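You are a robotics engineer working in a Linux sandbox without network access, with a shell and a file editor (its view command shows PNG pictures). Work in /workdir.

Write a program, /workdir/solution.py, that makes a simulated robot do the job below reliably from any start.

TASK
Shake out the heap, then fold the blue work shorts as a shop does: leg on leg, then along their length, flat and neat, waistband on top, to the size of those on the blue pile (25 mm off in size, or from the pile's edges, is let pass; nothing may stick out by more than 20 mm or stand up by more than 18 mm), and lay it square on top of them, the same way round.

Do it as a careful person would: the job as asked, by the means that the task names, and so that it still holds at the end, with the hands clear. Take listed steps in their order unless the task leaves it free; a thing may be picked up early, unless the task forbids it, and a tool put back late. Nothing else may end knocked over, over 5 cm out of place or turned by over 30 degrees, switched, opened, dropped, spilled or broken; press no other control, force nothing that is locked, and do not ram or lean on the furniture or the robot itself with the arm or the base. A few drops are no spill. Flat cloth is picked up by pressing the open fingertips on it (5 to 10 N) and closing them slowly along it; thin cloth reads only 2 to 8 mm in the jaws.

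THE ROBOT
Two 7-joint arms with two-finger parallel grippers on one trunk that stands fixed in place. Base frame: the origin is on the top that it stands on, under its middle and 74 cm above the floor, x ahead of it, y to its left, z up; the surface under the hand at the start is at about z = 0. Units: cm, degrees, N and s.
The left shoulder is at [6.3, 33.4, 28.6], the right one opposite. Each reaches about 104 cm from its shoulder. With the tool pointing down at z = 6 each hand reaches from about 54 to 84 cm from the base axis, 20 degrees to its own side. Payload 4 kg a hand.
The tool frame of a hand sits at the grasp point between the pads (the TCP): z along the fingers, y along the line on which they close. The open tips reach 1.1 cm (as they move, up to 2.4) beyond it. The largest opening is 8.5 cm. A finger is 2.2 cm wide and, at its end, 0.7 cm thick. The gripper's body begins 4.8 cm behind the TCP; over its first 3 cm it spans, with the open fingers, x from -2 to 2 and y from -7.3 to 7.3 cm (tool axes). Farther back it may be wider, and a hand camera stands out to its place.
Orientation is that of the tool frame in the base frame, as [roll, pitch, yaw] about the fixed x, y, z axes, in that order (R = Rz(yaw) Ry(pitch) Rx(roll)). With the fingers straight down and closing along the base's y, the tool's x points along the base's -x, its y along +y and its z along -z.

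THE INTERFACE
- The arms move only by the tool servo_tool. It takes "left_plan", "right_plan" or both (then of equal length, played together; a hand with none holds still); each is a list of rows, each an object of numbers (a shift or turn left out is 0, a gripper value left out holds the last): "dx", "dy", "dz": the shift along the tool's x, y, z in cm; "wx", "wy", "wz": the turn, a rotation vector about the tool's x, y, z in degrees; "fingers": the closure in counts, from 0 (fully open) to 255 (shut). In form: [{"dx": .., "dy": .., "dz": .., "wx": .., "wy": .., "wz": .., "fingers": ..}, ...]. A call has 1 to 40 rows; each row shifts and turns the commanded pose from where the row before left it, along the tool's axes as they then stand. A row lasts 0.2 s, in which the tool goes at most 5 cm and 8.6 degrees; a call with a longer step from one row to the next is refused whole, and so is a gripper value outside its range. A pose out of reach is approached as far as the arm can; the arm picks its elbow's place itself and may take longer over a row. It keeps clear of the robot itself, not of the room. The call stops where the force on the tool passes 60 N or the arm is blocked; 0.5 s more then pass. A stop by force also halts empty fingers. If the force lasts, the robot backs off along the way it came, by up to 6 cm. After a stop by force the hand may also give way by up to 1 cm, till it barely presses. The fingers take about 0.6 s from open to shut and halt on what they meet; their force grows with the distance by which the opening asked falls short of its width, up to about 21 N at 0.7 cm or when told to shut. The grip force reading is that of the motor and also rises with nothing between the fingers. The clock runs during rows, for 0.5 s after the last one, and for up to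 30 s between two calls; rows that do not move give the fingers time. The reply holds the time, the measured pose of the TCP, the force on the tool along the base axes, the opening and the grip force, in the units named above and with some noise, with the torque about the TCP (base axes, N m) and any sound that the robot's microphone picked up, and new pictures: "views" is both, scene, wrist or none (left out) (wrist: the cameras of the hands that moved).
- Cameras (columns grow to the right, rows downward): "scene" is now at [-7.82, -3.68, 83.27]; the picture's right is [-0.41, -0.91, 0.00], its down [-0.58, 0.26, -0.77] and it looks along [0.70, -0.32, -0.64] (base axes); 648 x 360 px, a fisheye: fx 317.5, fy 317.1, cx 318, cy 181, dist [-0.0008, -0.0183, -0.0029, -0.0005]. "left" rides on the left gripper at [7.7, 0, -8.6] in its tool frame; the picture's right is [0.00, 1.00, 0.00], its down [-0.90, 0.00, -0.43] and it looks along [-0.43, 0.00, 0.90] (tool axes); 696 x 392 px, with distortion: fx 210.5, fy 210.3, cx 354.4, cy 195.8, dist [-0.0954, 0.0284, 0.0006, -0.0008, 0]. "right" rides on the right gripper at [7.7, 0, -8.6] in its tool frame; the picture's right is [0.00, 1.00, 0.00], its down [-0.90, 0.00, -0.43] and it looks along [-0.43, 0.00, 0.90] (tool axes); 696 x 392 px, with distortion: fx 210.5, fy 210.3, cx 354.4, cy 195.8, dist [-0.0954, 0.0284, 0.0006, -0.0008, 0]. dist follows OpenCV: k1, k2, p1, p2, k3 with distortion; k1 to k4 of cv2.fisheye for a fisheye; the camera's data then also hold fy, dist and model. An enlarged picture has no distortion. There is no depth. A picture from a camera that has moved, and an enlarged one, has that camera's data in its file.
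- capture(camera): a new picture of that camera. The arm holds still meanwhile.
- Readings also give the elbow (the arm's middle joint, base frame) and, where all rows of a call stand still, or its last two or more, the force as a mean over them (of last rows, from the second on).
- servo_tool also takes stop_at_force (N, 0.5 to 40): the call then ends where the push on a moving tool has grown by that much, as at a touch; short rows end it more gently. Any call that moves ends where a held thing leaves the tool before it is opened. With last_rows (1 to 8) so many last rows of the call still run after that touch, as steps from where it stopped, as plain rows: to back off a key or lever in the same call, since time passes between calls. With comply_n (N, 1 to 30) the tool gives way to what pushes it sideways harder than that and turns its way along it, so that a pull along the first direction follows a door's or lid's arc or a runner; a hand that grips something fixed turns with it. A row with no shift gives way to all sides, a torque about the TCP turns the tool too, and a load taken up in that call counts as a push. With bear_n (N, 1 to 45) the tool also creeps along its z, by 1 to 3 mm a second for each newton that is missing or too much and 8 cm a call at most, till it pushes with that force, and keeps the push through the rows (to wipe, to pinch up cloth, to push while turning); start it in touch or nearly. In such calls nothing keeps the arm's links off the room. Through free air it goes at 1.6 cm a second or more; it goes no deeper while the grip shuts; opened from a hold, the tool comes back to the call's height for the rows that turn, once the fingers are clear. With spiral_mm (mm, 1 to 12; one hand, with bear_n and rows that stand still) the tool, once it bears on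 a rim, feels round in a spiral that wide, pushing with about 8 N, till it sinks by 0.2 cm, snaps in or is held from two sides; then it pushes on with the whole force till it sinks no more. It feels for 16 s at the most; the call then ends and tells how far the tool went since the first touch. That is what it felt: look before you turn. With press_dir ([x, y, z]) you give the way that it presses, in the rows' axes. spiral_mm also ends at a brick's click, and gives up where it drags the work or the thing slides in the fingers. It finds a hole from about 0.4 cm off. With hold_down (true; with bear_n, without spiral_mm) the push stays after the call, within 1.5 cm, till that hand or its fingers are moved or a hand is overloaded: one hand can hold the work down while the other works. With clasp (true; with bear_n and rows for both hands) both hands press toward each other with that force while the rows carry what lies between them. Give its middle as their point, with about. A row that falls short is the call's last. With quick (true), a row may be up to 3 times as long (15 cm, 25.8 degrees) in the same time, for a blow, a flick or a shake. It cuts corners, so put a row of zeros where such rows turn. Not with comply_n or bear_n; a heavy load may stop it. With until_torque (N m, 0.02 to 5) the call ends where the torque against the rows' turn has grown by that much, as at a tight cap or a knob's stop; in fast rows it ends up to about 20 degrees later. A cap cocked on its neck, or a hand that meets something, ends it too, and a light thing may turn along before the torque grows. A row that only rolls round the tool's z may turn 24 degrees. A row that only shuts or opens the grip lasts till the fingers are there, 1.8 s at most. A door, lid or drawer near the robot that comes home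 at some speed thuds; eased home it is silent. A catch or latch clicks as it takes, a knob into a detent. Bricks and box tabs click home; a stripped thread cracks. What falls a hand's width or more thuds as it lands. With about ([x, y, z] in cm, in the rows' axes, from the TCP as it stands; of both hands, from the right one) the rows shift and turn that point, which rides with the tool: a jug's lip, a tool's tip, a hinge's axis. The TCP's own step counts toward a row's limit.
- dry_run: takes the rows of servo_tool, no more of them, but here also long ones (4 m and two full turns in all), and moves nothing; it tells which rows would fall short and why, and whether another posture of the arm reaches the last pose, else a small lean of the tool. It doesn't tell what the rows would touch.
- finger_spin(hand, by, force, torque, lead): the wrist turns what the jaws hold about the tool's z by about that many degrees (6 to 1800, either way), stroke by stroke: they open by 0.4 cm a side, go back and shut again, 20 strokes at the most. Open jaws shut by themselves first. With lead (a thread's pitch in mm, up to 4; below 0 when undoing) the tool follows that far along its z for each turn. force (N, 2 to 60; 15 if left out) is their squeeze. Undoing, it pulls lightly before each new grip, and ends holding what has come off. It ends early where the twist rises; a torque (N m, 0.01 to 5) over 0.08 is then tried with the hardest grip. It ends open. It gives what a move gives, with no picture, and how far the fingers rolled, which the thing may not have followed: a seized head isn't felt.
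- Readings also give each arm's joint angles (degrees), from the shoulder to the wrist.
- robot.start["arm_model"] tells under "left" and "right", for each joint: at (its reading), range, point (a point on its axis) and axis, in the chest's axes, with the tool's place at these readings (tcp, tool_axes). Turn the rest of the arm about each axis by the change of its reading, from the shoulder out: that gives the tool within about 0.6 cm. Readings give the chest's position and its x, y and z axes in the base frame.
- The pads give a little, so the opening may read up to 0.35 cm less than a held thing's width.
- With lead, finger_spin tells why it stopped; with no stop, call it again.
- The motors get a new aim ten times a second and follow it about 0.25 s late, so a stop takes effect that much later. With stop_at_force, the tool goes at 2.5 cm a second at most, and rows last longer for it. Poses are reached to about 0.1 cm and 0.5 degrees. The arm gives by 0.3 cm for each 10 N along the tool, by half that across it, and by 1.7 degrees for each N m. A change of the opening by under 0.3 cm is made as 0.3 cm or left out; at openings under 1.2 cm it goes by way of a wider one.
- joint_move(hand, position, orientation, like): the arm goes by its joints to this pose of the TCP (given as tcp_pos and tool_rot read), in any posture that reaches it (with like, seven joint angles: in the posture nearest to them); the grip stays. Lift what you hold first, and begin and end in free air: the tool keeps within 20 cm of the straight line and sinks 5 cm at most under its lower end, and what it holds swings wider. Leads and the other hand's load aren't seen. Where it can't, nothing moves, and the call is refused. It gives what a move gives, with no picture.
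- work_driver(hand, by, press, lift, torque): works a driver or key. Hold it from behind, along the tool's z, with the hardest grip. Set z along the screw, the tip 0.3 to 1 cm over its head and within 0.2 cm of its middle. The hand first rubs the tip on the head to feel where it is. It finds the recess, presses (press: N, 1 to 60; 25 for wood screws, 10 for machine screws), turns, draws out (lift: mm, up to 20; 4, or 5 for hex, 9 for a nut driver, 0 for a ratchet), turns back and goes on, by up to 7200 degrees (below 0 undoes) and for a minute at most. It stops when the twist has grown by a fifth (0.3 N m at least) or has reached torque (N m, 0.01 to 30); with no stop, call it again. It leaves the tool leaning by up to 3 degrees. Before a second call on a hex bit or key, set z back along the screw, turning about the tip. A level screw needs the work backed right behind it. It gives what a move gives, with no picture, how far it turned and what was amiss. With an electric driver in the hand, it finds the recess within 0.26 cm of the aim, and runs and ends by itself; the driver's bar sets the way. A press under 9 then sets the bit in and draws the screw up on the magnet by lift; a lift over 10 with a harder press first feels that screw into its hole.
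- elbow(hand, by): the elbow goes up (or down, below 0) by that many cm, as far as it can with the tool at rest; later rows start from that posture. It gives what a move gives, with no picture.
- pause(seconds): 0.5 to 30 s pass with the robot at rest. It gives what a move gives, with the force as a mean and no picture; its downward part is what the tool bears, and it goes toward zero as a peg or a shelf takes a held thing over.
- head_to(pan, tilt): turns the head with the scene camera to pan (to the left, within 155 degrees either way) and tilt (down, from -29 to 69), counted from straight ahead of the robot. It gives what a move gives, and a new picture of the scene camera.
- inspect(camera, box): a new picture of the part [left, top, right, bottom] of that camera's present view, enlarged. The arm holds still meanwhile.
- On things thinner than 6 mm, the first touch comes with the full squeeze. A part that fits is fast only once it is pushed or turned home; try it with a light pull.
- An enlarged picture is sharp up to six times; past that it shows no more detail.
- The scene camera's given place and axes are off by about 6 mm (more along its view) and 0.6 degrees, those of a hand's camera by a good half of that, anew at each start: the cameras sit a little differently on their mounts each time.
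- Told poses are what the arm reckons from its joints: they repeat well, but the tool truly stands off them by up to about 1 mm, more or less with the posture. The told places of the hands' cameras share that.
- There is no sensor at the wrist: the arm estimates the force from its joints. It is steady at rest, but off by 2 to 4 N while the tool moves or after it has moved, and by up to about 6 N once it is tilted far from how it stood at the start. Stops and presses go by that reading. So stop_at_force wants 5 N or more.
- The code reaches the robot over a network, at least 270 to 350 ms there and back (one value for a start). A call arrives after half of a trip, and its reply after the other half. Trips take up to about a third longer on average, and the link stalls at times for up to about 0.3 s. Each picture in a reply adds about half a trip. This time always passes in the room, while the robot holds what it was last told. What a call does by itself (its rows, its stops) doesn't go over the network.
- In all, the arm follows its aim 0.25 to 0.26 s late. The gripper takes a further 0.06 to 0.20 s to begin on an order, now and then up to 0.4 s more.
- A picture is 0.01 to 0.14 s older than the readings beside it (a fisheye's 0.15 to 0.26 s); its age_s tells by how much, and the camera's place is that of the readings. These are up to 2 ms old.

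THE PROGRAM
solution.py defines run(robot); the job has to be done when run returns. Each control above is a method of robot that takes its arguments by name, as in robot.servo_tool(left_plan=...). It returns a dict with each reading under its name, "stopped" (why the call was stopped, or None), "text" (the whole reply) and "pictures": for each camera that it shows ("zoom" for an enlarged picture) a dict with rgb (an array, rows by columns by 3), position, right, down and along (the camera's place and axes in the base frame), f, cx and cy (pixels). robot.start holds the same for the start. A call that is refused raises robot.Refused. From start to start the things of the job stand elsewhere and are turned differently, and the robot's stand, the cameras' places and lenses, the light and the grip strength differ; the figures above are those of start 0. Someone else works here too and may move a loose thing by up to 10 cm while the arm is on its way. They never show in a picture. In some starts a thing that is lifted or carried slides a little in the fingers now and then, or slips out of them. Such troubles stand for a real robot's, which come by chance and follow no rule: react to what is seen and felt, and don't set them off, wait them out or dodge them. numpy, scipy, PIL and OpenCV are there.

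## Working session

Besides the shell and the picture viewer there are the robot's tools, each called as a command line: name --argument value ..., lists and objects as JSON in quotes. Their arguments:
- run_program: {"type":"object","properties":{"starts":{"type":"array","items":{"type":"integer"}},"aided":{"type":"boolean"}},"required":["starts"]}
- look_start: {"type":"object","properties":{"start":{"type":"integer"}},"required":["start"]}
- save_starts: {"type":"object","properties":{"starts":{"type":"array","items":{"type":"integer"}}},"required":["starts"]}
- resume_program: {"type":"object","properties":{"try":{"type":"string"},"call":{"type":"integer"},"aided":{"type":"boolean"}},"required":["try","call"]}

Start 0 reads:
time: 0.0
left_tcp_pos: [45.15, -8.71, 28.4]
left_tool_rot: [-180.0, 0.0, -180.0]
left_ft_force: [0.0, 0.0, 0.0]
left_wrist_torque: [0.0, 0.0, 0.0]
left_width: 8.52
left_grip_force: 0.2
left_joint angles: [36.5, 40.0, -23.2, 55.8, 14.7, 86.7, 124.4]
left_elbow: [27.91, 17.51, 61.0]
right_tcp_pos: [36.83, -51.25, 35.64]
right_tool_rot: [180.0, 0.1, -179.9]
right_ft_force: [0.0, 0.0, 0.0]
right_wrist_torque: [0.0, 0.0, 0.0]
right_width: 8.52
right_grip_force: 0.0
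right_joint angles: [-7.6, 6.1, 26.5, 91.4, -2.8, 83.1, -145.6]
right_elbow: [10.59, -34.2, 70.41]
chest position: [-0.01, 0.01, 28.58]
chest axes: [[1.0, 0.0002, 0.0], [-0.0002, 1.0, 0.0], [0.0, 0.0, 1.0]]
head pan, tilt: [-24.2, 39.8]
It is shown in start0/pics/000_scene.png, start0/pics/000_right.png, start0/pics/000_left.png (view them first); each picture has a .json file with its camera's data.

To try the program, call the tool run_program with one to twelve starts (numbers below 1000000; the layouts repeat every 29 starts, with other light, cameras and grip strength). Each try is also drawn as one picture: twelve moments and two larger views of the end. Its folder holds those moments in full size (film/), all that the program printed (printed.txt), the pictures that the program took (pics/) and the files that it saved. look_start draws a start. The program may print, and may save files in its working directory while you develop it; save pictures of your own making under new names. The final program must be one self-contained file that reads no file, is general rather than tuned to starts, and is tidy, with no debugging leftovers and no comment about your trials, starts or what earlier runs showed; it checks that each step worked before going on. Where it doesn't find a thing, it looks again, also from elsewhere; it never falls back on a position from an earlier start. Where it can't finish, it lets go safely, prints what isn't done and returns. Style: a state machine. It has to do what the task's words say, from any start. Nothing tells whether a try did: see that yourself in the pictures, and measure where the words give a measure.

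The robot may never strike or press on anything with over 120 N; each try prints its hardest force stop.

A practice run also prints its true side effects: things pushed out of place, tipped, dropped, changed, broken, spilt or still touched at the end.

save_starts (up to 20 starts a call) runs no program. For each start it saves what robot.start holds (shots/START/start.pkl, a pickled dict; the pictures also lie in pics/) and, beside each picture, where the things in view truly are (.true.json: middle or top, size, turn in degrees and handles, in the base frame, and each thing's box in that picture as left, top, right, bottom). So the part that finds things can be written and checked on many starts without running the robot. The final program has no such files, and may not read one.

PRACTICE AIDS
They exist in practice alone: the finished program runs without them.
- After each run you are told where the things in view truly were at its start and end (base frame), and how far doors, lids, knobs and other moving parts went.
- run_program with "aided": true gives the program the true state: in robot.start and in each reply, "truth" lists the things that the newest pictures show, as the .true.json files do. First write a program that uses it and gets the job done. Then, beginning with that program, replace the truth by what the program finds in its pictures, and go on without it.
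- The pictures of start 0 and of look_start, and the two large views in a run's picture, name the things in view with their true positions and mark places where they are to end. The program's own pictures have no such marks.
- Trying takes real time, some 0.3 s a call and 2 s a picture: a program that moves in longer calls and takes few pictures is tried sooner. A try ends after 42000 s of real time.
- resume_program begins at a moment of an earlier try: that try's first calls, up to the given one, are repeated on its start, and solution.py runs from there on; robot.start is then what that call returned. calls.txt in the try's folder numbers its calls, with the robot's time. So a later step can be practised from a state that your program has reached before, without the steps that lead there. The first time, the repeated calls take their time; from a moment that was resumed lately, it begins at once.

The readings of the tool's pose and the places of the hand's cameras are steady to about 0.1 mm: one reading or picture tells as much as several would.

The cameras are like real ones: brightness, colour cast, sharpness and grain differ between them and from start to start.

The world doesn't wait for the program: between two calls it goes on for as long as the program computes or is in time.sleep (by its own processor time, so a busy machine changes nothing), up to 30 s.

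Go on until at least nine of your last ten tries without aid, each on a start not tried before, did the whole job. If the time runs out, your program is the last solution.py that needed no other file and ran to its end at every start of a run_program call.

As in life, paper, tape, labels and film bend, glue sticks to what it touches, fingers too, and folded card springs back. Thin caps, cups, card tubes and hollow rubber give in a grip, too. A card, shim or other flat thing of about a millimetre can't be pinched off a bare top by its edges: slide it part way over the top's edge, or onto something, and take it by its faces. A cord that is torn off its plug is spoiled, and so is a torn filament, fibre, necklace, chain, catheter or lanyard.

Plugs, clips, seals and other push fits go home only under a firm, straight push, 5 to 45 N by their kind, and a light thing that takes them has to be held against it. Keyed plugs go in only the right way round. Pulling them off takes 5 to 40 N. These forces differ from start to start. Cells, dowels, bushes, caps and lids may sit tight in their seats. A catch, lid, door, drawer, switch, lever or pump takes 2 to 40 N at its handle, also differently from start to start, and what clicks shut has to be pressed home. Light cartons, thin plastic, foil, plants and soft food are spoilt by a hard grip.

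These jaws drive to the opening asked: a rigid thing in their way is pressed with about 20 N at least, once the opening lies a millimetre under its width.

```bash
cd /workdir; ls -laR . | head -60; cat start0/pics/*.json; nproc; free -g; python3 -c "import cv2, scipy, numpy; print(cv2.__version__, scipy.__version__, numpy.__version__)"; pip list 2>/dev/null
```

```text
.:
total 16
drwxr-xr-x  4 agent agent 4096 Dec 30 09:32 .
drwxr-xr-x 22 root  root  4096 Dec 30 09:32 ..
drwxr-xr-x  2 agent agent 4096 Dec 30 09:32 pics
drwxr-xr-x  3 agent agent 4096 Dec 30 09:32 start0

./pics:
total 8
drwxr-xr-x 2 agent agent 4096 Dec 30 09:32 .
drwxr-xr-x 4 agent agent 4096 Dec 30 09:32 ..

./start0:
total 12
drwxr-xr-x 3 agent agent 4096 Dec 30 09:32 .
drwxr-xr-x 4 agent agent 4096 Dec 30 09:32 ..
drwxr-xr-x 2 agent agent 4096 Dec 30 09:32 pics

./start0/pics:
total 972
drwxr-xr-x 2 agent agent   4096 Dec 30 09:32 .
drwxr-xr-x 3 agent agent   4096 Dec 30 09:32 ..
-rw-r--r-- 1 agent agent    271 Jan  1  1970 000_left.json
-rw-r--r-- 1 agent agent 385682 Jan  1  1970 000_left.png
-rw-r--r-- 1 agent agent    273 Jan  1  1970 000_right.json
-rw-r--r-- 1 agent agent 297668 Jan  1  1970 000_right.png
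-rw-r--r-- 1 agent agent    275 Jan  1  1970 000_scene.json
-rw-r--r-- 1 agent agent 284809 Jan  1  1970 000_scene.png
{"position": [37.54, -8.79, 36.98], "right": [-0.0001, 1.0, -0.0008], "down": [0.903, 0.0004, 0.4297], "along": [0.4297, -0.0006, -0.903], "f": 210.5, "cx": 354.4, "cy": 195.8, "fy": 210.3, "dist": [-0.0954, 0.0284, 0.0006, -0.0008, 0], "model": "radial", "age_s": 0.046}{"position": [29.12, -51.35, 44.26], "right": [-0.0017, 1.0, -0.0002], "down": [0.9027, 0.0016, 0.4303], "along": [0.4303, 0.0006, -0.9027], "f": 210.5, "cx": 354.4, "cy": 195.8, "fy": 210.3, "dist": [-0.0954, 0.0284, 0.0006, -0.0008, 0], "model": "radial", "age_s": 0.041}{"position": [-7.82, -3.68, 83.27], "right": [-0.4099, -0.9121, 0.0], "down": [-0.5834, 0.2622, -0.7687], "along": [0.7012, -0.3151, -0.6396], "f": 317.5, "cx": 318.0, "cy": 181.0, "fy": 317.1, "dist": [-0.0008, -0.0183, -0.0029, -0.0005], "model": "fisheye", "age_s": 0.225}2
               total        used        free      shared  buff/cache   available
Mem:               3           0           3           0           0           3
Swap:              0           0           0
4.12.0 1.16.1 2.3.5
```

View /workdir/start0/pics/000_scene.png

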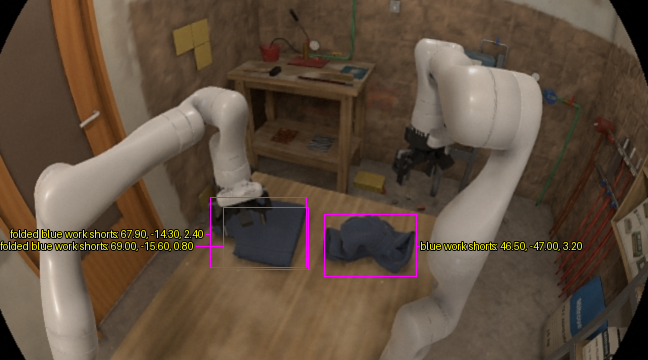

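View /workdir/start0/pics/000_right.png

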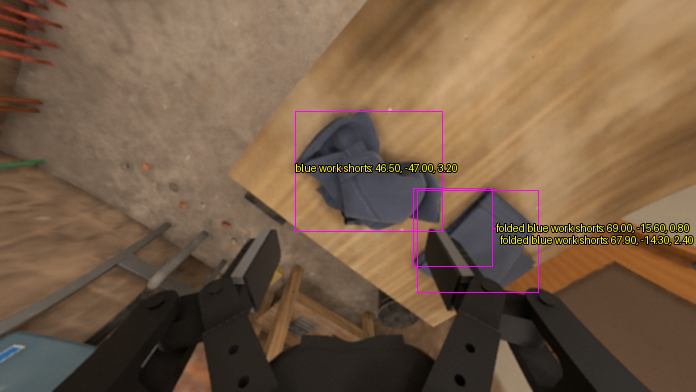

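View /workdir/start0/pics/000_left.png

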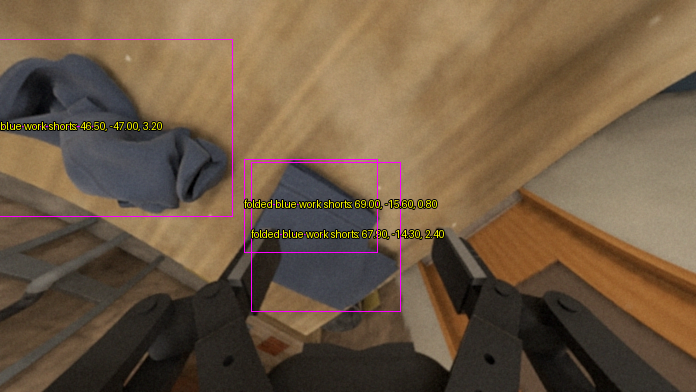

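save_starts --starts '[0,1,2,3,4,5,6,7,8,9,10,11,12,13,14,15,16,17,18,19]'

```text
shots/0: start.pkl, pics/000_scene.true.json, pics/000_right.true.json, pics/000_left.true.json
shots/1: start.pkl, pics/000_scene.true.json, pics/000_right.true.json, pics/000_left.true.json
shots/2: start.pkl, pics/000_scene.true.json, pics/000_right.true.json, pics/000_left.true.json
shots/3: start.pkl, pics/000_scene.true.json, pics/000_right.true.json, pics/000_left.true.json
shots/4: start.pkl, pics/000_scene.true.json, pics/000_right.true.json, pics/000_left.true.json
shots/5: start.pkl, pics/000_scene.true.json, pics/000_right.true.json, pics/000_left.true.json
shots/6: start.pkl, pics/000_scene.true.json, pics/000_right.true.json, pics/000_left.true.json
shots/7: start.pkl, pics/000_scene.true.json, pics/000_right.true.json, pics/000_left.true.json
shots/8: start.pkl, pics/000_scene.true.json, pics/000_right.true.json, pics/000_left.true.json
shots/9: start.pkl, pics/000_scene.true.json, pics/000_right.true.json, pics/000_left.true.json
shots/10: start.pkl, pics/000_scene.true.json, pics/000_right.true.json, pics/000_left.true.json
shots/11: start.pkl, pics/000_scene.true.json, pics/000_right.true.json, pics/000_left.true.json
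shots/12: start.pkl, pics/000_scene.true.json, pics/000_right.true.json, pics/000_left.true.json
shots/13: start.pkl, pics/000_scene.true.json, pics/000_right.true.json, pics/000_left.true.json
shots/14: start.pkl, pics/000_scene.true.json, pics/000_right.true.json, pics/000_left.true.json
shots/15: start.pkl, pics/000_scene.true.json, pics/000_right.true.json, pics/000_left.true.json
shots/16: start.pkl, pics/000_scene.true.json, pics/000_right.true.json, pics/000_left.true.json
shots/17: start.pkl, pics/000_scene.true.json, pics/000_right.true.json, pics/000_left.true.json
shots/18: start.pkl, pics/000_scene.true.json, pics/000_right.true.json, pics/000_left.true.json
shots/19: start.pkl, pics/000_scene.true.json, pics/000_right.true.json, pics/000_left.true.json
```

look_start --start 1

```text
time: 0.0
left_tcp_pos: [53.54, 9.18, 28.77]
left_tool_rot: [-180.0, 0.0, 180.0]
left_ft_force: [0.0, 0.0, 0.0]
left_wrist_torque: [0.0, 0.0, 0.0]
left_width: 8.53
left_grip_force: 0.1
left_joint angles: [10.7, 35.0, -30.6, 66.1, 17.1, 83.2, 141.3]
left_elbow: [29.51, 29.22, 63.31]
right_tcp_pos: [35.19, -29.58, 34.83]
right_tool_rot: [179.9, 0.0, 180.0]
right_ft_force: [0.0, 0.0, 0.0]
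right_wrist_torque: [0.0, 0.0, 0.0]
right_width: 8.53
right_grip_force: 0.1
right_joint angles: [110.7, -32.5, 65.4, 102.6, 29.2, 92.0, 132.0]
right_elbow: [14.7, -53.4, 64.4]
chest position: [0.02, -0.02, 28.59]
chest axes: [[1.0, 0.0, 0.0], [0.0, 1.0, 0.0], [0.0, 0.0, 1.0]]
head pan, tilt: [-31.3, 60.9]
pictures: runs/002_start1/pics/000_scene.png, runs/002_start1/pics/000_right.png, runs/002_start1/pics/000_left.png
```

save_starts --starts '[20,21,22,23,24,25,26,27,28]'

```text
shots/20: start.pkl, pics/000_scene.true.json, pics/000_right.true.json, pics/000_left.true.json
shots/21: start.pkl, pics/000_scene.true.json, pics/000_right.true.json, pics/000_left.true.json
shots/22: start.pkl, pics/000_scene.true.json, pics/000_right.true.json, pics/000_left.true.json
shots/23: start.pkl, pics/000_scene.true.json, pics/000_right.true.json, pics/000_left.true.json
shots/24: start.pkl, pics/000_scene.true.json, pics/000_right.true.json, pics/000_left.true.json
shots/25: start.pkl, pics/000_scene.true.json, pics/000_right.true.json, pics/000_left.true.json
shots/26: start.pkl, pics/000_scene.true.json, pics/000_right.true.json, pics/000_left.true.json
shots/27: start.pkl, pics/000_scene.true.json, pics/000_right.true.json, pics/000_left.true.json
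shots/28: start.pkl, pics/000_scene.true.json, pics/000_right.true.json, pics/000_left.true.json
```

```bash
cd /workdir; ls shots/0 shots/0/pics; cat shots/0/pics/*.true.json; python3 -c "
import pickle
s=pickle.load(open('shots/0/start.pkl','rb'))
for k,v in s.items():
    if k=='pictures':
        for c,p in v.items():
            print(c,{a:(b if a!='rgb' else b.shape) for a,b in p.items()})
    else: print(k,':',v)
"
```

```text
shots/0:
pics
start.pkl

shots/0/pics:
000_left.json
000_left.png
000_left.true.json
000_right.json
000_right.png
000_right.true.json
000_scene.json
000_scene.png
000_scene.true.json
{"time_s": 0.0, "things": [{"name": "blue work shorts", "centre": [46.5, -47.0, 3.2], "corners": [[41.2, -62.8, 4.3], [57.0, -43.8, 1.5], [47.2, -31.5, 1.0], [31.4, -50.2, 1.7]], "top_z": 9.5, "own_corners": [[45.5, -40.8, 0.1], [39.6, -50.2, 0.1], [36.8, -49.9, 2.6], [42.6, -37.7, 0.5]], "lies_open": 0.19, "neck": [40.1, -52.7, 4.5], "box": [-31, 39, 232, 216]}, {"name": "folded blue work shorts", "centre": [67.9, -14.3, 2.4], "size": [31.7, 27.8, 1.6], "yaw": 57.0, "tilt": 0, "foot_top_z": [1.6, 3.2], "box": [251, 162, 400, 311]}, {"name": "folded blue work shorts", "centre": [69.0, -15.6, 0.8], "size": [31.7, 27.8, 1.6], "yaw": 54.0, "tilt": 0, "foot_top_z": [-0.3, 1.8], "box": [244, 159, 377, 252]}]}{"time_s": 0.0, "things": [{"name": "blue work shorts", "centre": [46.5, -47.0, 3.2], "corners": [[41.2, -62.8, 4.3], [57.0, -43.8, 1.5], [47.2, -31.5, 1.0], [31.4, -50.2, 1.7]], "top_z": 9.5, "own_corners": [[45.5, -40.8, 0.1], [39.6, -50.2, 0.1], [36.8, -49.9, 2.6], [42.6, -37.7, 0.5]], "lies_open": 0.19, "neck": [40.1, -52.7, 4.5], "box": [295, 111, 442, 231]}, {"name": "folded blue work shorts", "centre": [67.9, -14.3, 2.4], "size": [31.7, 27.8, 1.6], "yaw":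 57.0, "tilt": 0, "foot_top_z": [1.6, 3.2], "box": [417, 190, 538, 292]}, {"name": "folded blue work shorts", "centre": [69.0, -15.6, 0.8], "size": [31.7, 27.8, 1.6], "yaw": 54.0, "tilt": 0, "foot_top_z": [-0.3, 1.8], "box": [413, 188, 492, 266]}]}{"time_s": 0.0, "things": [{"name": "blue work shorts", "centre": [46.5, -47.0, 3.2], "corners": [[41.2, -62.8, 4.3], [57.0, -43.8, 1.5], [47.2, -31.5, 1.0], [31.4, -50.2, 1.7]], "top_z": 9.5, "own_corners": [[45.5, -40.8, 0.1], [39.6, -50.2, 0.1], [36.8, -49.9, 2.6], [42.6, -37.7, 0.5]], "lies_open": 0.19, "neck": [40.1, -52.7, 4.5], "box": [324, 214, 416, 276]}, {"name": "folded blue work shorts", "centre": [67.9, -14.3, 2.4], "size": [31.7, 27.8, 1.6], "yaw": 57.0, "tilt": 0, "foot_top_z": [1.6, 3.2], "box": [210, 197, 306, 267]}, {"name": "folded blue work shorts", "centre": [69.0, -15.6, 0.8], "size": [31.7, 27.8, 1.6], "yaw": 54.0, "tilt": 0, "foot_top_z": [-0.3, 1.8], "box": [223, 207, 308, 269]}]}stopped : None
text : time: 0.0
left_tcp_pos: [45.15, -8.71, 28.4]
left_tool_rot: [-180.0, 0.0, -180.0]
left_ft_force: [0.0, 0.0, 0.0]
left_wrist_torque: [0.0, 0.0, 0.0]
left_width: 8.52
left_grip_force: 0.2
left_joint angles: [36.5, 40.0, -23.2, 55.8, 14.7, 86.7, 124.4]
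left_elbow: [27.91, 17.51, 61.0]
right_tcp_pos: [36.83, -51.25, 35.64]
right_tool_rot: [180.0, 0.1, -179.9]
right_ft_force: [0.0, 0.0, 0.0]
right_wrist_torque: [0.0, 0.0, 0.0]
right_width: 8.52
right_grip_force: 0.0
right_joint angles: [-7.6, 6.1, 26.5, 91.4, -2.8, 83.1, -145.6]
right_elbow: [10.59, -34.2, 70.41]
chest position: [-0.01, 0.01, 28.58]
chest axes: [[1.0, 0.0002, 0.0], [-0.0002, 1.0, 0.0], [0.0, 0.0, 1.0]]
head pan, tilt: [-24.2, 39.8]
time : 0.0
left_tcp_pos : [45.15, -8.71, 28.4]
left_tool_rot : [-180.0, 0.0, -180.0]
left_ft_force : [0.0, 0.0, 0.0]
left_wrist_torque : [0.0, 0.0, 0.0]
left_width : 8.52
left_grip_force : 0.2
left_joint angles : [36.5, 40.0, -23.2, 55.8, 14.7, 86.7, 124.4]
left_elbow : [27.91, 17.51, 61.0]
right_tcp_pos : [36.83, -51.25, 35.64]
right_tool_rot : [180.0, 0.1, -179.9]
right_ft_force : [0.0, 0.0, 0.0]
right_wrist_torque : [0.0, 0.0, 0.0]
right_width : 8.52
right_grip_force : 0.0
right_joint angles : [-7.6, 6.1, 26.5, 91.4, -2.8, 83.1, -145.6]
right_elbow : [10.59, -34.2, 70.41]
chest position : [-0.01, 0.01, 28.58]
chest axes : [[1.0, 0.0002, 0.0], [-0.0002, 1.0, 0.0], [0.0, 0.0, 1.0]]
head pan, tilt : [-24.2, 39.8]
scene {'position': array([-7.82, -3.68, 83.27]), 'right': array([-0.4099, -0.9121,  0.    ]), 'down': array([-0.5834,  0.2622, -0.7687]), 'along': array([ 0.7012, -0.3151, -0.6396]), 'f': 317.5, 'cx': 318.0, 'cy': 181.0, 'fy': 317.1, 'dist': array([-0.0008, -0.0183, -0.0029, -0.0005]), 'model': 'fisheye', 'age_s': 0.225, 'rgb': (360, 648, 3)}
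right {'position': array([ 29.12, -51.35,  44.26]), 'right': array([-1.7e-03,  1.0e+00, -2.0e-04]), 'down': array([0.9027, 0.0016, 0.4303]), 'along': array([ 4.303e-01,  6.000e-04, -9.027e-01]), 'f': 210.5, 'cx': 354.4, 'cy': 195.8, 'fy': 210.3, 'dist': array([-0.0954,  0.0284,  0.0006, -0.0008,  0.    ]), 'model': 'radial', 'age_s': 0.041, 'rgb': (392, 696, 3)}
left {'position': array([37.54, -8.79, 36.98]), 'right': array([-1.e-04,  1.e+00, -8.e-04]), 'down': array([9.030e-01, 4.000e-04, 4.297e-01]), 'along': array([ 4.297e-01, -6.000e-04, -9.030e-01]), 'f': 210.5, 'cx': 354.4, 'cy': 195.8, 'fy': 210.3, 'dist': array([-0.0954,  0.0284,  0.0006, -0.0008,  0.    ]), 'model': 'radial', 'age_s': 0.046, 'rgb': (392, 696, 3)}
arm_model : {'left': {'at': [36.47, 39.95, -23.22, 55.82, 14.69, 86.69, 124.45], 'range': [[-175.0, 175.0], [-126.0, 126.0], [-175.0, 175.0], [2.0, 145.0], [-175.0, 175.0], [-117.0, 117.0], [-175.0, 175.0]], 'point': [[6.0, 33.0, -12.83], [6.32, 33.43, 0.0], [17.56, 25.91, 16.13], [27.92, 17.53, 32.42], [39.19, 0.01, 31.38], [45.16, -8.72, 30.77], [45.15, -8.73, 14.02]], 'axis': [[0.0, 0.0, -1.0], [0.5944, 0.8042, 0.0], [0.5164, -0.3817, 0.7666], [0.7893, 0.5593, -0.2532], [0.5648, -0.8232, -0.0576], [0.8246, 0.5658, 0.0], [0.0, -0.0001, -1.0]], 'slides': [False, False, False, False, False, False, False], 'tcp': [45.15, -8.73, -0.18], 'tool_axes': [[-1.0, -0.0002, 0.0], [-0.0002, 1.0, -0.0001], [0.0, -0.0001, -1.0]]}, 'right': {'at': [-7.59, 6.11, 26.53, 91.41, -2.8, 83.1, -145.57], 'range': [[-175.0, 175.0], [-126.0, 126.0], [-175.0, 175.0], [2.0, 145.0], [-175.0, 175.0], [-117.0, 117.0], [-175.0, 175.0]], 'point': [[6.0, -33.0, -12.83], [5.93, -33.53, 0.0], [8.07, -34.46, 20.92], [10.64, -34.23, 41.81], [28.09, -45.37, 39.28], [36.78, -51.28, 38.02],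 [36.81, -51.26, 21.27]], 'axis': [[0.0, 0.0, 1.0], [0.1321, 0.9912, 0.0], [-0.1056, 0.0141, -0.9943], [0.5584, 0.8282, -0.0476], [-0.82, 0.5598, 0.1198], [0.5639, 0.8258, 0.0009], [-0.0009, -0.0005, 1.0]], 'slides': [False, False, False, False, False, False, False], 'tcp': [36.82, -51.25, 7.07], 'tool_axes': [[-1.0, -0.0017, -0.0009], [-0.0017, 1.0, 0.0005], [0.0009, 0.0005, -1.0]]}}
```

```bash
cd /workdir; mkdir -p dev; cat > dev/list.py <<'E'
import pickle, json, numpy as np, cv2
ims=[]
for i in range(29):
    s=pickle.load(open(f'shots/{i}/start.pkl','rb'))
    th={}
    for c in ['scene','left','right']:
        t=json.load(open(f'shots/{i}/pics/000_{c}.true.json'))['things']
        for x in t: th[(x['name'],tuple(x['centre']))]=x
    print(i, s['left_tcp_pos'], s['right_tcp_pos'], s['head pan, tilt'], s['chest position'])
    for x in th.values():
        if 'size' in x: print('    ',x['name'],x['centre'],x['size'],x['yaw'],x.get('foot_top_z'))
        else: print('    ',x['name'],x['centre'],x.get('top_z'),x.get('lies_open'))
    ims.append(s['pictures']['scene']['rgb'])
ims.append(np.zeros_like(ims[0]))
for k in range(3):
    sub=ims[k*10:k*10+10]
    while len(sub)<12: sub.append(np.zeros_like(ims[0]))
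    g=np.vstack([np.hstack(sub[r*3:r*3+3]) for r in range(4)])
    cv2.imwrite(f'dev/scenes{k}.png',g[...,::-1])
E
python3 dev/list.py
```

```text
0 [45.15, -8.71, 28.4] [36.83, -51.25, 35.64] [-24.2, 39.8] [-0.01, 0.01, 28.58]
     blue work shorts [46.5, -47.0, 3.2] 9.5 0.19
     folded blue work shorts [67.9, -14.3, 2.4] [31.7, 27.8, 1.6] 57.0 [1.6, 3.2]
     folded blue work shorts [69.0, -15.6, 0.8] [31.7, 27.8, 1.6] 54.0 [-0.3, 1.8]
1 [53.54, 9.18, 28.77] [35.19, -29.58, 34.83] [-31.3, 60.9] [0.02, -0.02, 28.59]
     blue work shorts [51.6, -17.5, 3.2] 9.5 0.2
     folded blue work shorts [50.1, 20.1, 2.4] [31.7, 27.8, 1.6] 105.0 [1.6, 3.2]
     folded blue work shorts [52.0, 19.7, 0.8] [31.7, 27.8, 1.6] 102.0 [-0.3, 1.8]
2 [44.66, 10.76, 30.61] [50.61, -36.34, 30.45] [-15.5, 68.5] [-0.0, -0.01, 28.57]
     blue work shorts [60.0, -19.2, 3.2] 9.5 0.19
     folded blue work shorts [57.2, 22.9, 2.4] [31.7, 27.8, 1.6] 102.0 [1.6, 3.2]
     folded blue work shorts [58.9, 22.6, 0.8] [31.7, 27.8, 1.6] 100.0 [-0.3, 1.8]
3 [44.28, 12.32, 28.22] [47.16, -27.05, 27.3] [-35.1, 31.3] [0.0, -0.0, 28.59]
     blue work shorts [61.5, -17.7, 3.2] 9.5 0.2
     folded blue work shorts [61.6, 25.4, 2.4] [31.7, 27.8, 1.6] 93.0 [1.6, 3.2]
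     folded blue work shorts [63.5, 25.6, 0.8] [31.7, 27.8, 1.6] 90.0 [-0.3, 1.8]
4 [45.46, 6.91, 37.07] [35.47, -29.22, 34.43] [-12.4, 23.9] [-0.02, -0.01, 28.57]
     blue work shorts [67.2, -17.1, 3.2] 9.5 0.19
     folded blue work shorts [53.0, 17.5, 2.4] [31.7, 27.8, 1.6] 92.0 [1.6, 3.2]
     folded blue work shorts [54.9, 17.8, 0.8] [31.7, 27.8, 1.6] 89.0 [-0.3, 1.8]
5 [44.37, 11.91, 32.53] [44.36, -31.46, 30.1] [-42.2, 33.8] [0.0, 0.0, 28.57]
     blue work shorts [69.7, -20.3, 3.2] 9.5 0.2
     folded blue work shorts [62.6, 22.6, 2.4] [31.7, 27.8, 1.6] 81.0 [1.6, 3.2]
     folded blue work shorts [64.2, 21.6, 0.8] [31.7, 27.8, 1.6] 78.0 [-0.3, 1.8]
6 [36.65, 8.64, 33.16] [53.84, -37.17, 26.3] [-7.8, 45.2] [-0.03, -0.02, 28.58]
     blue work shorts [67.2, -19.8, 3.2] 9.5 0.19
     folded blue work shorts [54.7, 18.7, 2.4] [31.7, 27.8, 1.6] 93.0 [1.6, 3.2]
     folded blue work shorts [56.6, 18.9, 0.8] [31.7, 27.8, 1.6] 90.0 [-0.3, 1.8]
7 [53.5, 9.63, 26.36] [44.73, -30.9, 32.52] [-28.1, 47.5] [-0.01, -0.0, 28.59]
     blue work shorts [70.1, -16.7, 3.2] 9.5 0.19
     folded blue work shorts [55.9, 19.2, 2.4] [31.7, 27.8, 1.6] 93.0 [1.6, 3.2]
     folded blue work shorts [57.8, 19.3, 0.8] [31.7, 27.8, 1.6] 91.0 [-0.3, 1.8]
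8 [54.09, 5.48, 30.63] [47.21, -26.9, 29.76] [-9.9, 26.7] [-0.02, 0.0, 28.58]
     blue work shorts [65.6, -18.4, 3.2] 9.5 0.19
     folded blue work shorts [63.3, 21.0, 2.4] [31.7, 27.8, 1.6] 104.0 [1.6, 3.2]
     folded blue work shorts [65.1, 20.7, 0.8] [31.7, 27.8, 1.6] 101.0 [-0.3, 1.8]
9 [45.22, -8.19, 37.11] [37.0, -50.65, 35.19] [-30.9, 59.5] [-0.01, -0.0, 28.58]
     blue work shorts [47.7, -53.5, 3.2] 9.5 0.2
10 [53.7, 8.56, 29.03] [46.98, -27.33, 26.89] [-27.3, 45.0] [-0.0, 0.0, 28.58]
     blue work shorts [65.9, -17.0, 3.2] 9.5 0.19
     folded blue work shorts [58.5, 25.9, 2.4] [31.7, 27.8, 1.6] 93.0 [1.6, 3.2]
     folded blue work shorts [60.4, 26.0, 0.8] [31.7, 27.8, 1.6] 91.0 [-0.3, 1.8]
11 [36.48, 9.24, 33.49] [43.38, -32.82, 28.33] [-37.8, 49.7] [-0.01, -0.01, 28.57]
     blue work shorts [67.5, -16.7, 3.2] 9.5 0.19
12 [54.31, -1.72, 29.95] [45.6, -55.59, 28.6] [-52.9, 63.5] [0.01, -0.02, 28.6]
     blue work shorts [38.2, -41.3, 3.2] 9.5 0.2
     folded blue work shorts [61.8, -6.7, 2.4] [31.7, 27.8, 1.6] 43.0 [1.6, 3.2]
     folded blue work shorts [63.1, -8.2, 0.8] [31.7, 27.8, 1.6] 40.0 [-0.3, 1.8]
13 [45.17, 8.43, 26.73] [34.28, -30.6, 35.97] [5.1, 39.3] [-0.0, 0.02, 28.58]
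     blue work shorts [53.5, -19.4, 3.2] 9.5 0.19
     folded blue work shorts [46.0, 19.9, 2.4] [31.7, 27.8, 1.6] 86.0 [1.6, 3.2]
     folded blue work shorts [48.0, 19.5, 0.8] [31.7, 27.8, 1.6] 84.0 [-0.3, 1.8]
14 [45.16, 8.51, 33.2] [45.76, -29.31, 34.82] [-27.6, 29.9] [-0.01, -0.0, 28.58]
     blue work shorts [66.6, -17.3, 3.2] 9.5 0.2
     folded blue work shorts [54.0, 23.3, 2.4] [31.7, 27.8, 1.6] 102.0 [1.6, 3.2]
     folded blue work shorts [55.6, 23.0, 0.8] [31.7, 27.8, 1.6] 100.0 [-0.3, 1.8]
15 [44.56, 11.44, 31.41] [49.4, -39.1, 27.84] [16.2, 35.8] [-0.02, -0.02, 28.57]
     blue work shorts [61.5, -17.3, 3.2] 9.5 0.19
     folded blue work shorts [60.7, 22.0, 2.4] [31.7, 27.8, 1.6] 77.0 [1.6, 3.2]
     folded blue work shorts [61.9, 20.7, 0.8] [31.7, 27.8, 1.6] 74.0 [-0.3, 1.8]
16 [45.62, 5.64, 37.14] [35.83, -28.79, 36.45] [-39.5, 56.4] [-0.01, 0.01, 28.58]
     blue work shorts [66.1, -17.6, 3.2] 9.5 0.2
     folded blue work shorts [56.6, 23.0, 2.4] [31.7, 27.8, 1.6] 95.0 [1.6, 3.2]
     folded blue work shorts [58.5, 23.1, 0.8] [31.7, 27.8, 1.6] 92.0 [-0.3, 1.8]
17 [45.32, 7.52, 33.05] [50.27, -38.28, 26.64] [2.9, 68.8] [-0.02, -0.0, 28.57]
     blue work shorts [62.5, -18.9, 3.2] 9.5 0.19
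     folded blue work shorts [62.2, 20.4, 2.4] [31.7, 27.8, 1.6] 91.0 [1.6, 3.2]
     folded blue work shorts [64.2, 20.7, 0.8] [31.7, 27.8, 1.6] 88.0 [-0.3, 1.8]
18 [43.99, 13.39, 33.22] [42.42, -33.95, 32.15] [-5.2, 54.8] [0.0, 0.01, 28.6]
     blue work shorts [66.4, -20.9, 3.2] 9.5 0.19
     folded blue work shorts [55.3, 19.8, 2.4] [31.7, 27.8, 1.6] 98.0 [1.6, 3.2]
     folded blue work shorts [57.1, 19.7, 0.8] [31.7, 27.8, 1.6] 95.0 [-0.3, 1.8]
19 [41.64, 56.09, 29.43] [37.63, 1.16, 26.58] [10.7, 22.6] [0.01, 0.0, 28.58]
     blue work shorts [63.7, 39.5, 3.2] 9.5 0.2
     folded blue work shorts [28.7, 59.5, 2.4] [31.7, 27.8, 1.6] 135.0 [1.6, 3.2]
     folded blue work shorts [30.0, 61.0, 0.8] [31.7, 27.8, 1.6] 132.0 [-0.3, 1.8]
20 [45.85, -3.18, 37.11] [45.95, -54.19, 33.64] [-40.5, 68.8] [0.01, 0.01, 28.56]
     blue work shorts [33.4, -51.7, 3.2] 9.5 0.19
     folded blue work shorts [58.6, -15.7, 2.4] [31.7, 27.8, 1.6] 47.0 [1.6, 3.2]
     folded blue work shorts [60.2, -16.8, 0.8] [31.7, 27.8, 1.6] 44.0 [-0.3, 1.8]
21 [44.42, 11.96, 29.85] [47.56, -26.31, 30.21] [12.8, 35.6] [-0.01, -0.01, 28.58]
     blue work shorts [70.0, -16.9, 3.2] 9.5 0.2
     folded blue work shorts [62.8, 21.6, 2.4] [31.7, 27.8, 1.6] 86.0 [1.6, 3.2]
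     folded blue work shorts [64.7, 21.1, 0.8] [31.7, 27.8, 1.6] 83.0 [-0.3, 1.8]
22 [45.91, -2.04, 37.13] [39.48, -50.05, 31.59] [-21.5, 67.4] [-0.0, -0.0, 28.57]
     blue work shorts [42.6, -49.4, 3.2] 9.5 0.19
     folded blue work shorts [69.7, -15.8, 2.4] [31.7, 27.8, 1.6] 60.0 [1.6, 3.2]
23 [44.83, 10.28, 30.58] [44.54, -31.1, 27.22] [-28.4, 46.3] [0.0, 0.01, 28.58]
     blue work shorts [65.7, -17.6, 3.2] 9.5 0.2
     folded blue work shorts [55.4, 20.5, 2.4] [31.7, 27.8, 1.6] 103.0 [1.6, 3.2]
     folded blue work shorts [57.1, 20.3, 0.8] [31.7, 27.8, 1.6] 100.0 [-0.3, 1.8]
24 [44.84, 10.39, 32.41] [45.01, -30.52, 27.78] [-37.1, 29.5] [-0.0, -0.01, 28.59]
     blue work shorts [61.5, -19.3, 3.2] 9.5 0.2
     folded blue work shorts [52.5, 22.5, 2.4] [31.7, 27.8, 1.6] 108.0 [1.6, 3.2]
     folded blue work shorts [54.7, 22.1, 0.8] [31.7, 27.8, 1.6] 106.0 [-0.3, 1.8]
25 [38.3, 57.31, 34.69] [37.46, 3.53, 33.68] [11.0, 47.7] [-0.01, -0.01, 28.58]
     blue work shorts [61.3, 30.6, 3.2] 9.5 0.2
     folded blue work shorts [28.9, 52.7, 2.4] [31.7, 27.8, 1.6] 150.0 [1.6, 3.2]
     folded blue work shorts [30.5, 53.8, 0.8] [31.7, 27.8, 1.6] 147.0 [-0.3, 1.8]
26 [45.16, 8.98, 30.52] [50.75, -38.77, 29.03] [-16.6, 54.2] [-0.01, -0.0, 28.58]
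     blue work shorts [66.1, -18.2, 3.2] 9.5 0.19
     folded blue work shorts [53.5, 21.3, 2.4] [31.7, 27.8, 1.6] 98.0 [1.6, 3.2]
     folded blue work shorts [55.3, 21.2, 0.8] [31.7, 27.8, 1.6] 95.0 [-0.3, 1.8]
27 [45.27, 8.09, 36.14] [44.48, -31.27, 29.75] [-0.8, 25.1] [0.02, 0.02, 28.59]
     blue work shorts [66.6, -19.9, 3.2] 9.5 0.19
     folded blue work shorts [58.8, 22.0, 2.4] [31.7, 27.8, 1.6] 80.0 [1.6, 3.2]
     folded blue work shorts [60.3, 20.9, 0.8] [31.7, 27.8, 1.6] 77.0 [-0.3, 1.8]
28 [36.59, 8.69, 33.3] [54.53, -45.77, 27.67] [-34.1, 29.8] [0.01, -0.01, 28.59]
     blue work shorts [63.5, -17.2, 3.2] 9.5 0.2
     folded blue work shorts [64.9, 20.2, 2.4] [31.7, 27.8, 1.6] 98.0 [1.6, 3.2]
```

View /workdir/dev/scenes0.png

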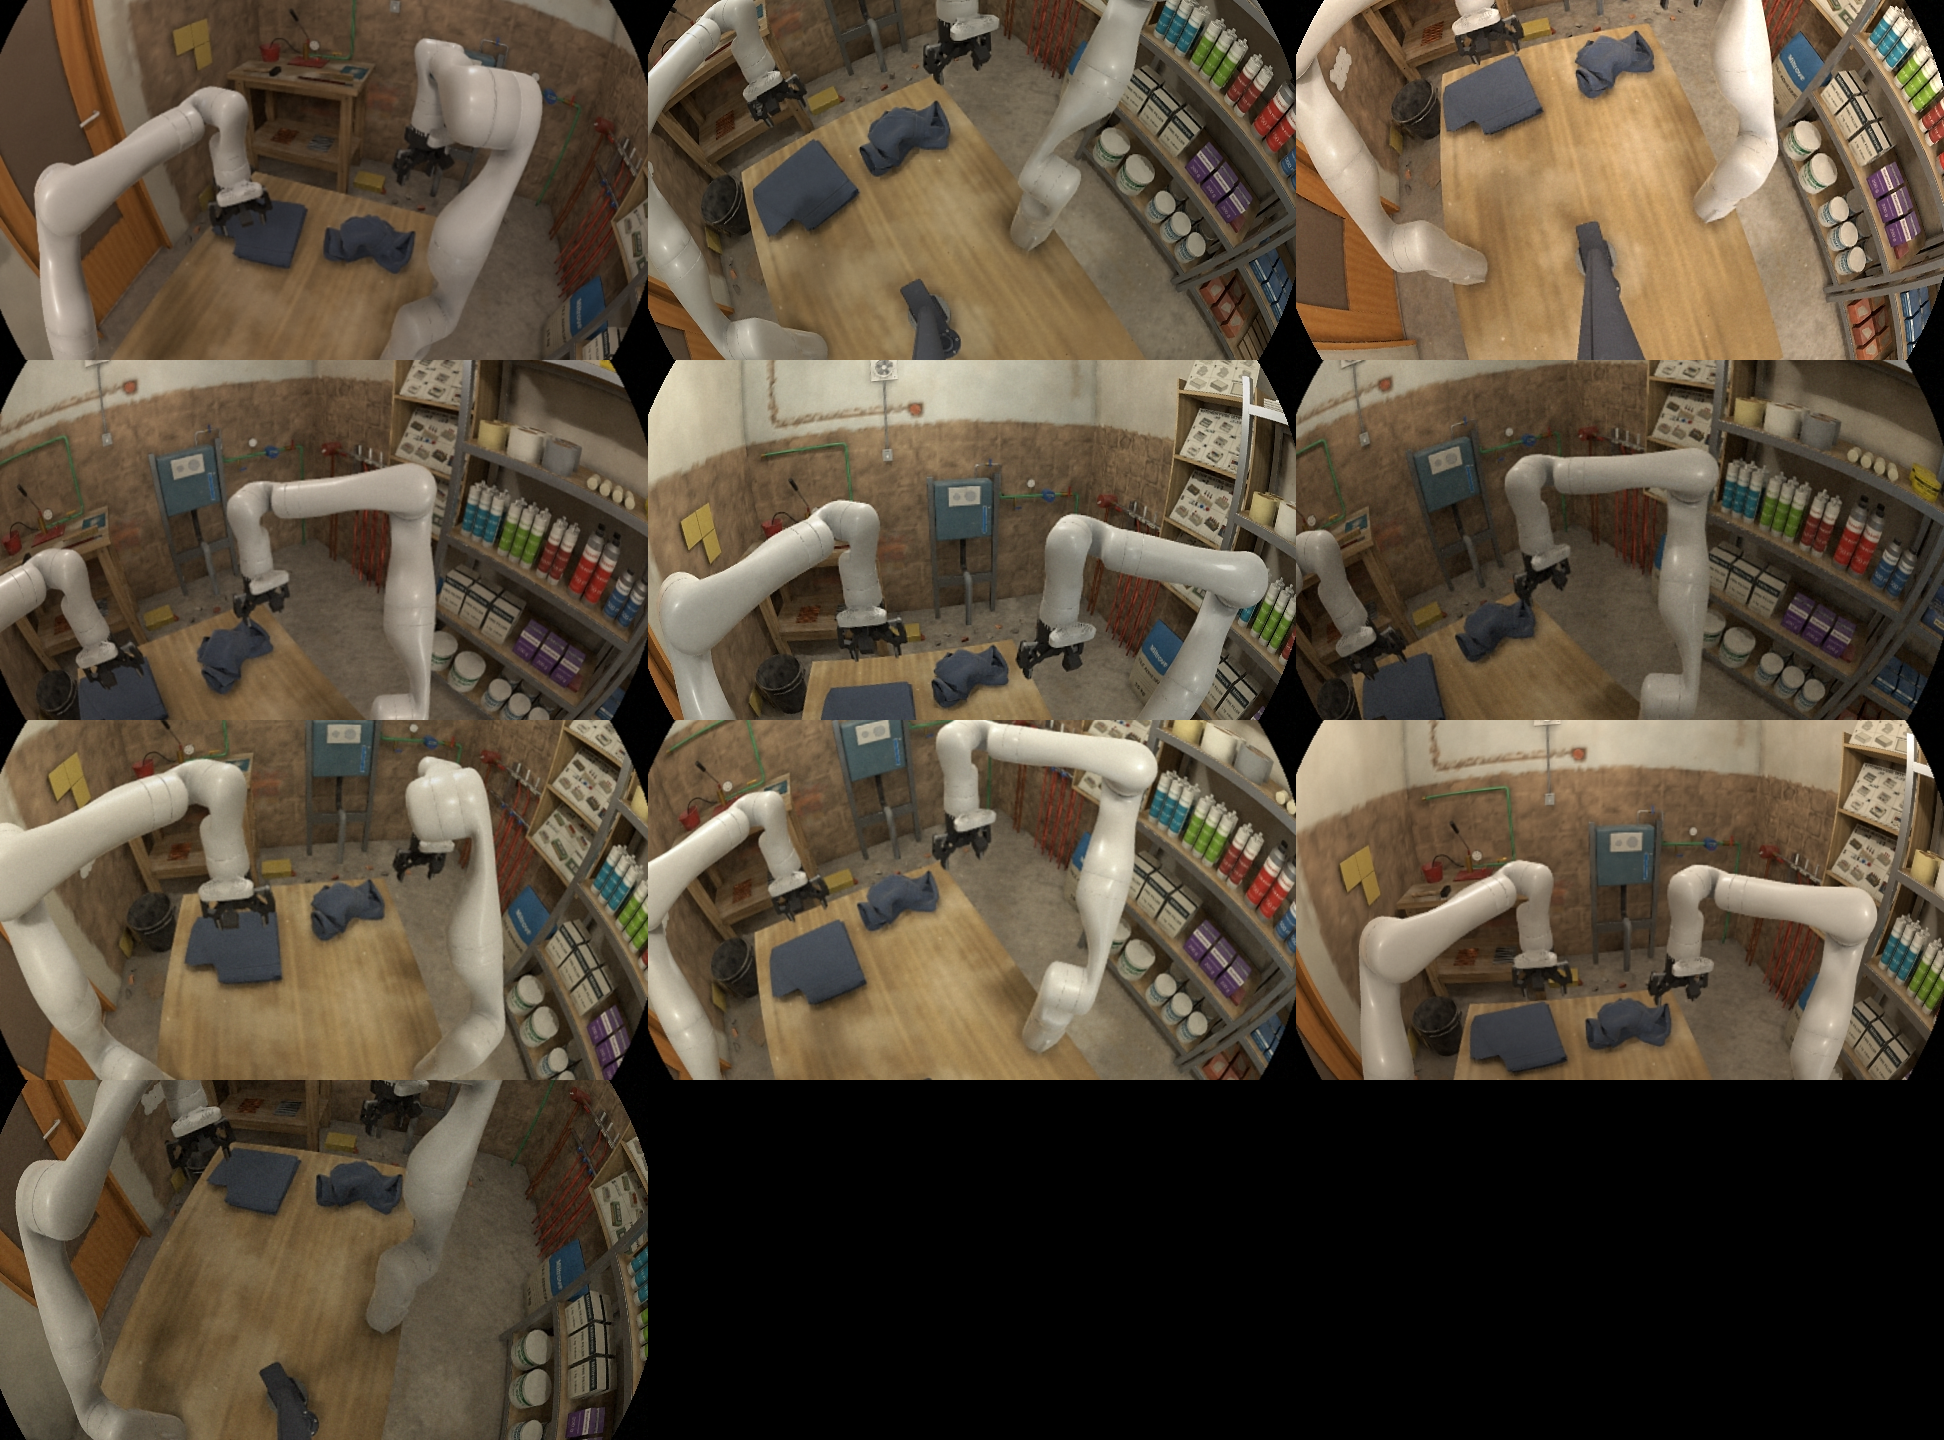

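```bash
cd /workdir; cat > dev/cam.py <<'E'
import numpy as np, cv2, json
def project(p, P):
    P=np.asarray(P,float); d=P-np.asarray(p['position'])
    x=d@np.asarray(p['right']); y=d@np.asarray(p['down']); z=d@np.asarray(p['along'])
    k=p.get('dist'); f=p['f']; fy=p.get('fy',f)
    if k is not None and p.get('model')=='fisheye':
        r=np.hypot(x,y)+1e-9; t=np.arctan2(r,z); t2=t*t
        td=t*(1+k[0]*t2+k[1]*t2**2+k[2]*t2**3+k[3]*t2**4)
        u=x/r*td; v=y/r*td; ok=t<1.15
    else:
        ok=z>0.5; z=np.where(ok,z,1); u=x/z; v=y/z
        if k is not None:
            r2=u*u+v*v; ok&=r2<5
            g=1+k[0]*r2+k[1]*r2**2+k[4]*r2**3
            u,v=u*g+2*k[2]*u*v+k[3]*(r2+2*u*u), v*g+k[2]*(r2+2*v*v)+2*k[3]*u*v
    return np.stack([u*f+p['cx'], v*fy+p['cy']],-1), ok
def topdown(p, x0,x1,y0,y1,res=0.2,z=0.0):
    xs=np.arange(x1,x0,-res); ys=np.arange(y1,y0,-res)
    X,Y=np.meshgrid(xs,ys,indexing='ij')
    uv,ok=project(p,np.stack([X,Y,np.full_like(X,z)],-1))
    uv[~ok]=-10
    return cv2.remap(p['rgb'],uv[...,0].astype('f4'),uv[...,1].astype('f4'),cv2.INTER_CUBIC)
def load(png):
    p=json.load(open(png[:-4]+'.json')); p['rgb']=cv2.imread(png)[...,::-1].copy(); return p
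E
cat > dev/td.py <<'E'
import pickle,sys; sys.path.insert(0,'dev')
from cam import *
ims=[]
for i in [0,1,2,3,9,12,13,19,20,25]:
    s=pickle.load(open(f'shots/{i}/start.pkl','rb'))
    im=topdown(s['pictures']['scene'],-20,100,-90,90,0.4)
    for x in range(0,100,20): cv2.line(im,(0,int((100-x)/.4)),(450,int((100-x)/.4)),(0,255,0),1) if x==0 else None
    cv2.line(im,(225,0),(225,300),(0,255,0),1)
    cv2.putText(im,str(i),(5,20),0,0.7,(255,255,0),2)
    ims.append(im)
ims+= [ims[0]*0]*2
cv2.imwrite('dev/td.png',np.vstack([np.hstack(ims[r*3:r*3+3]) for r in range(4)])[...,::-1])
E
python3 dev/td.py
```

```text
(no output)
```

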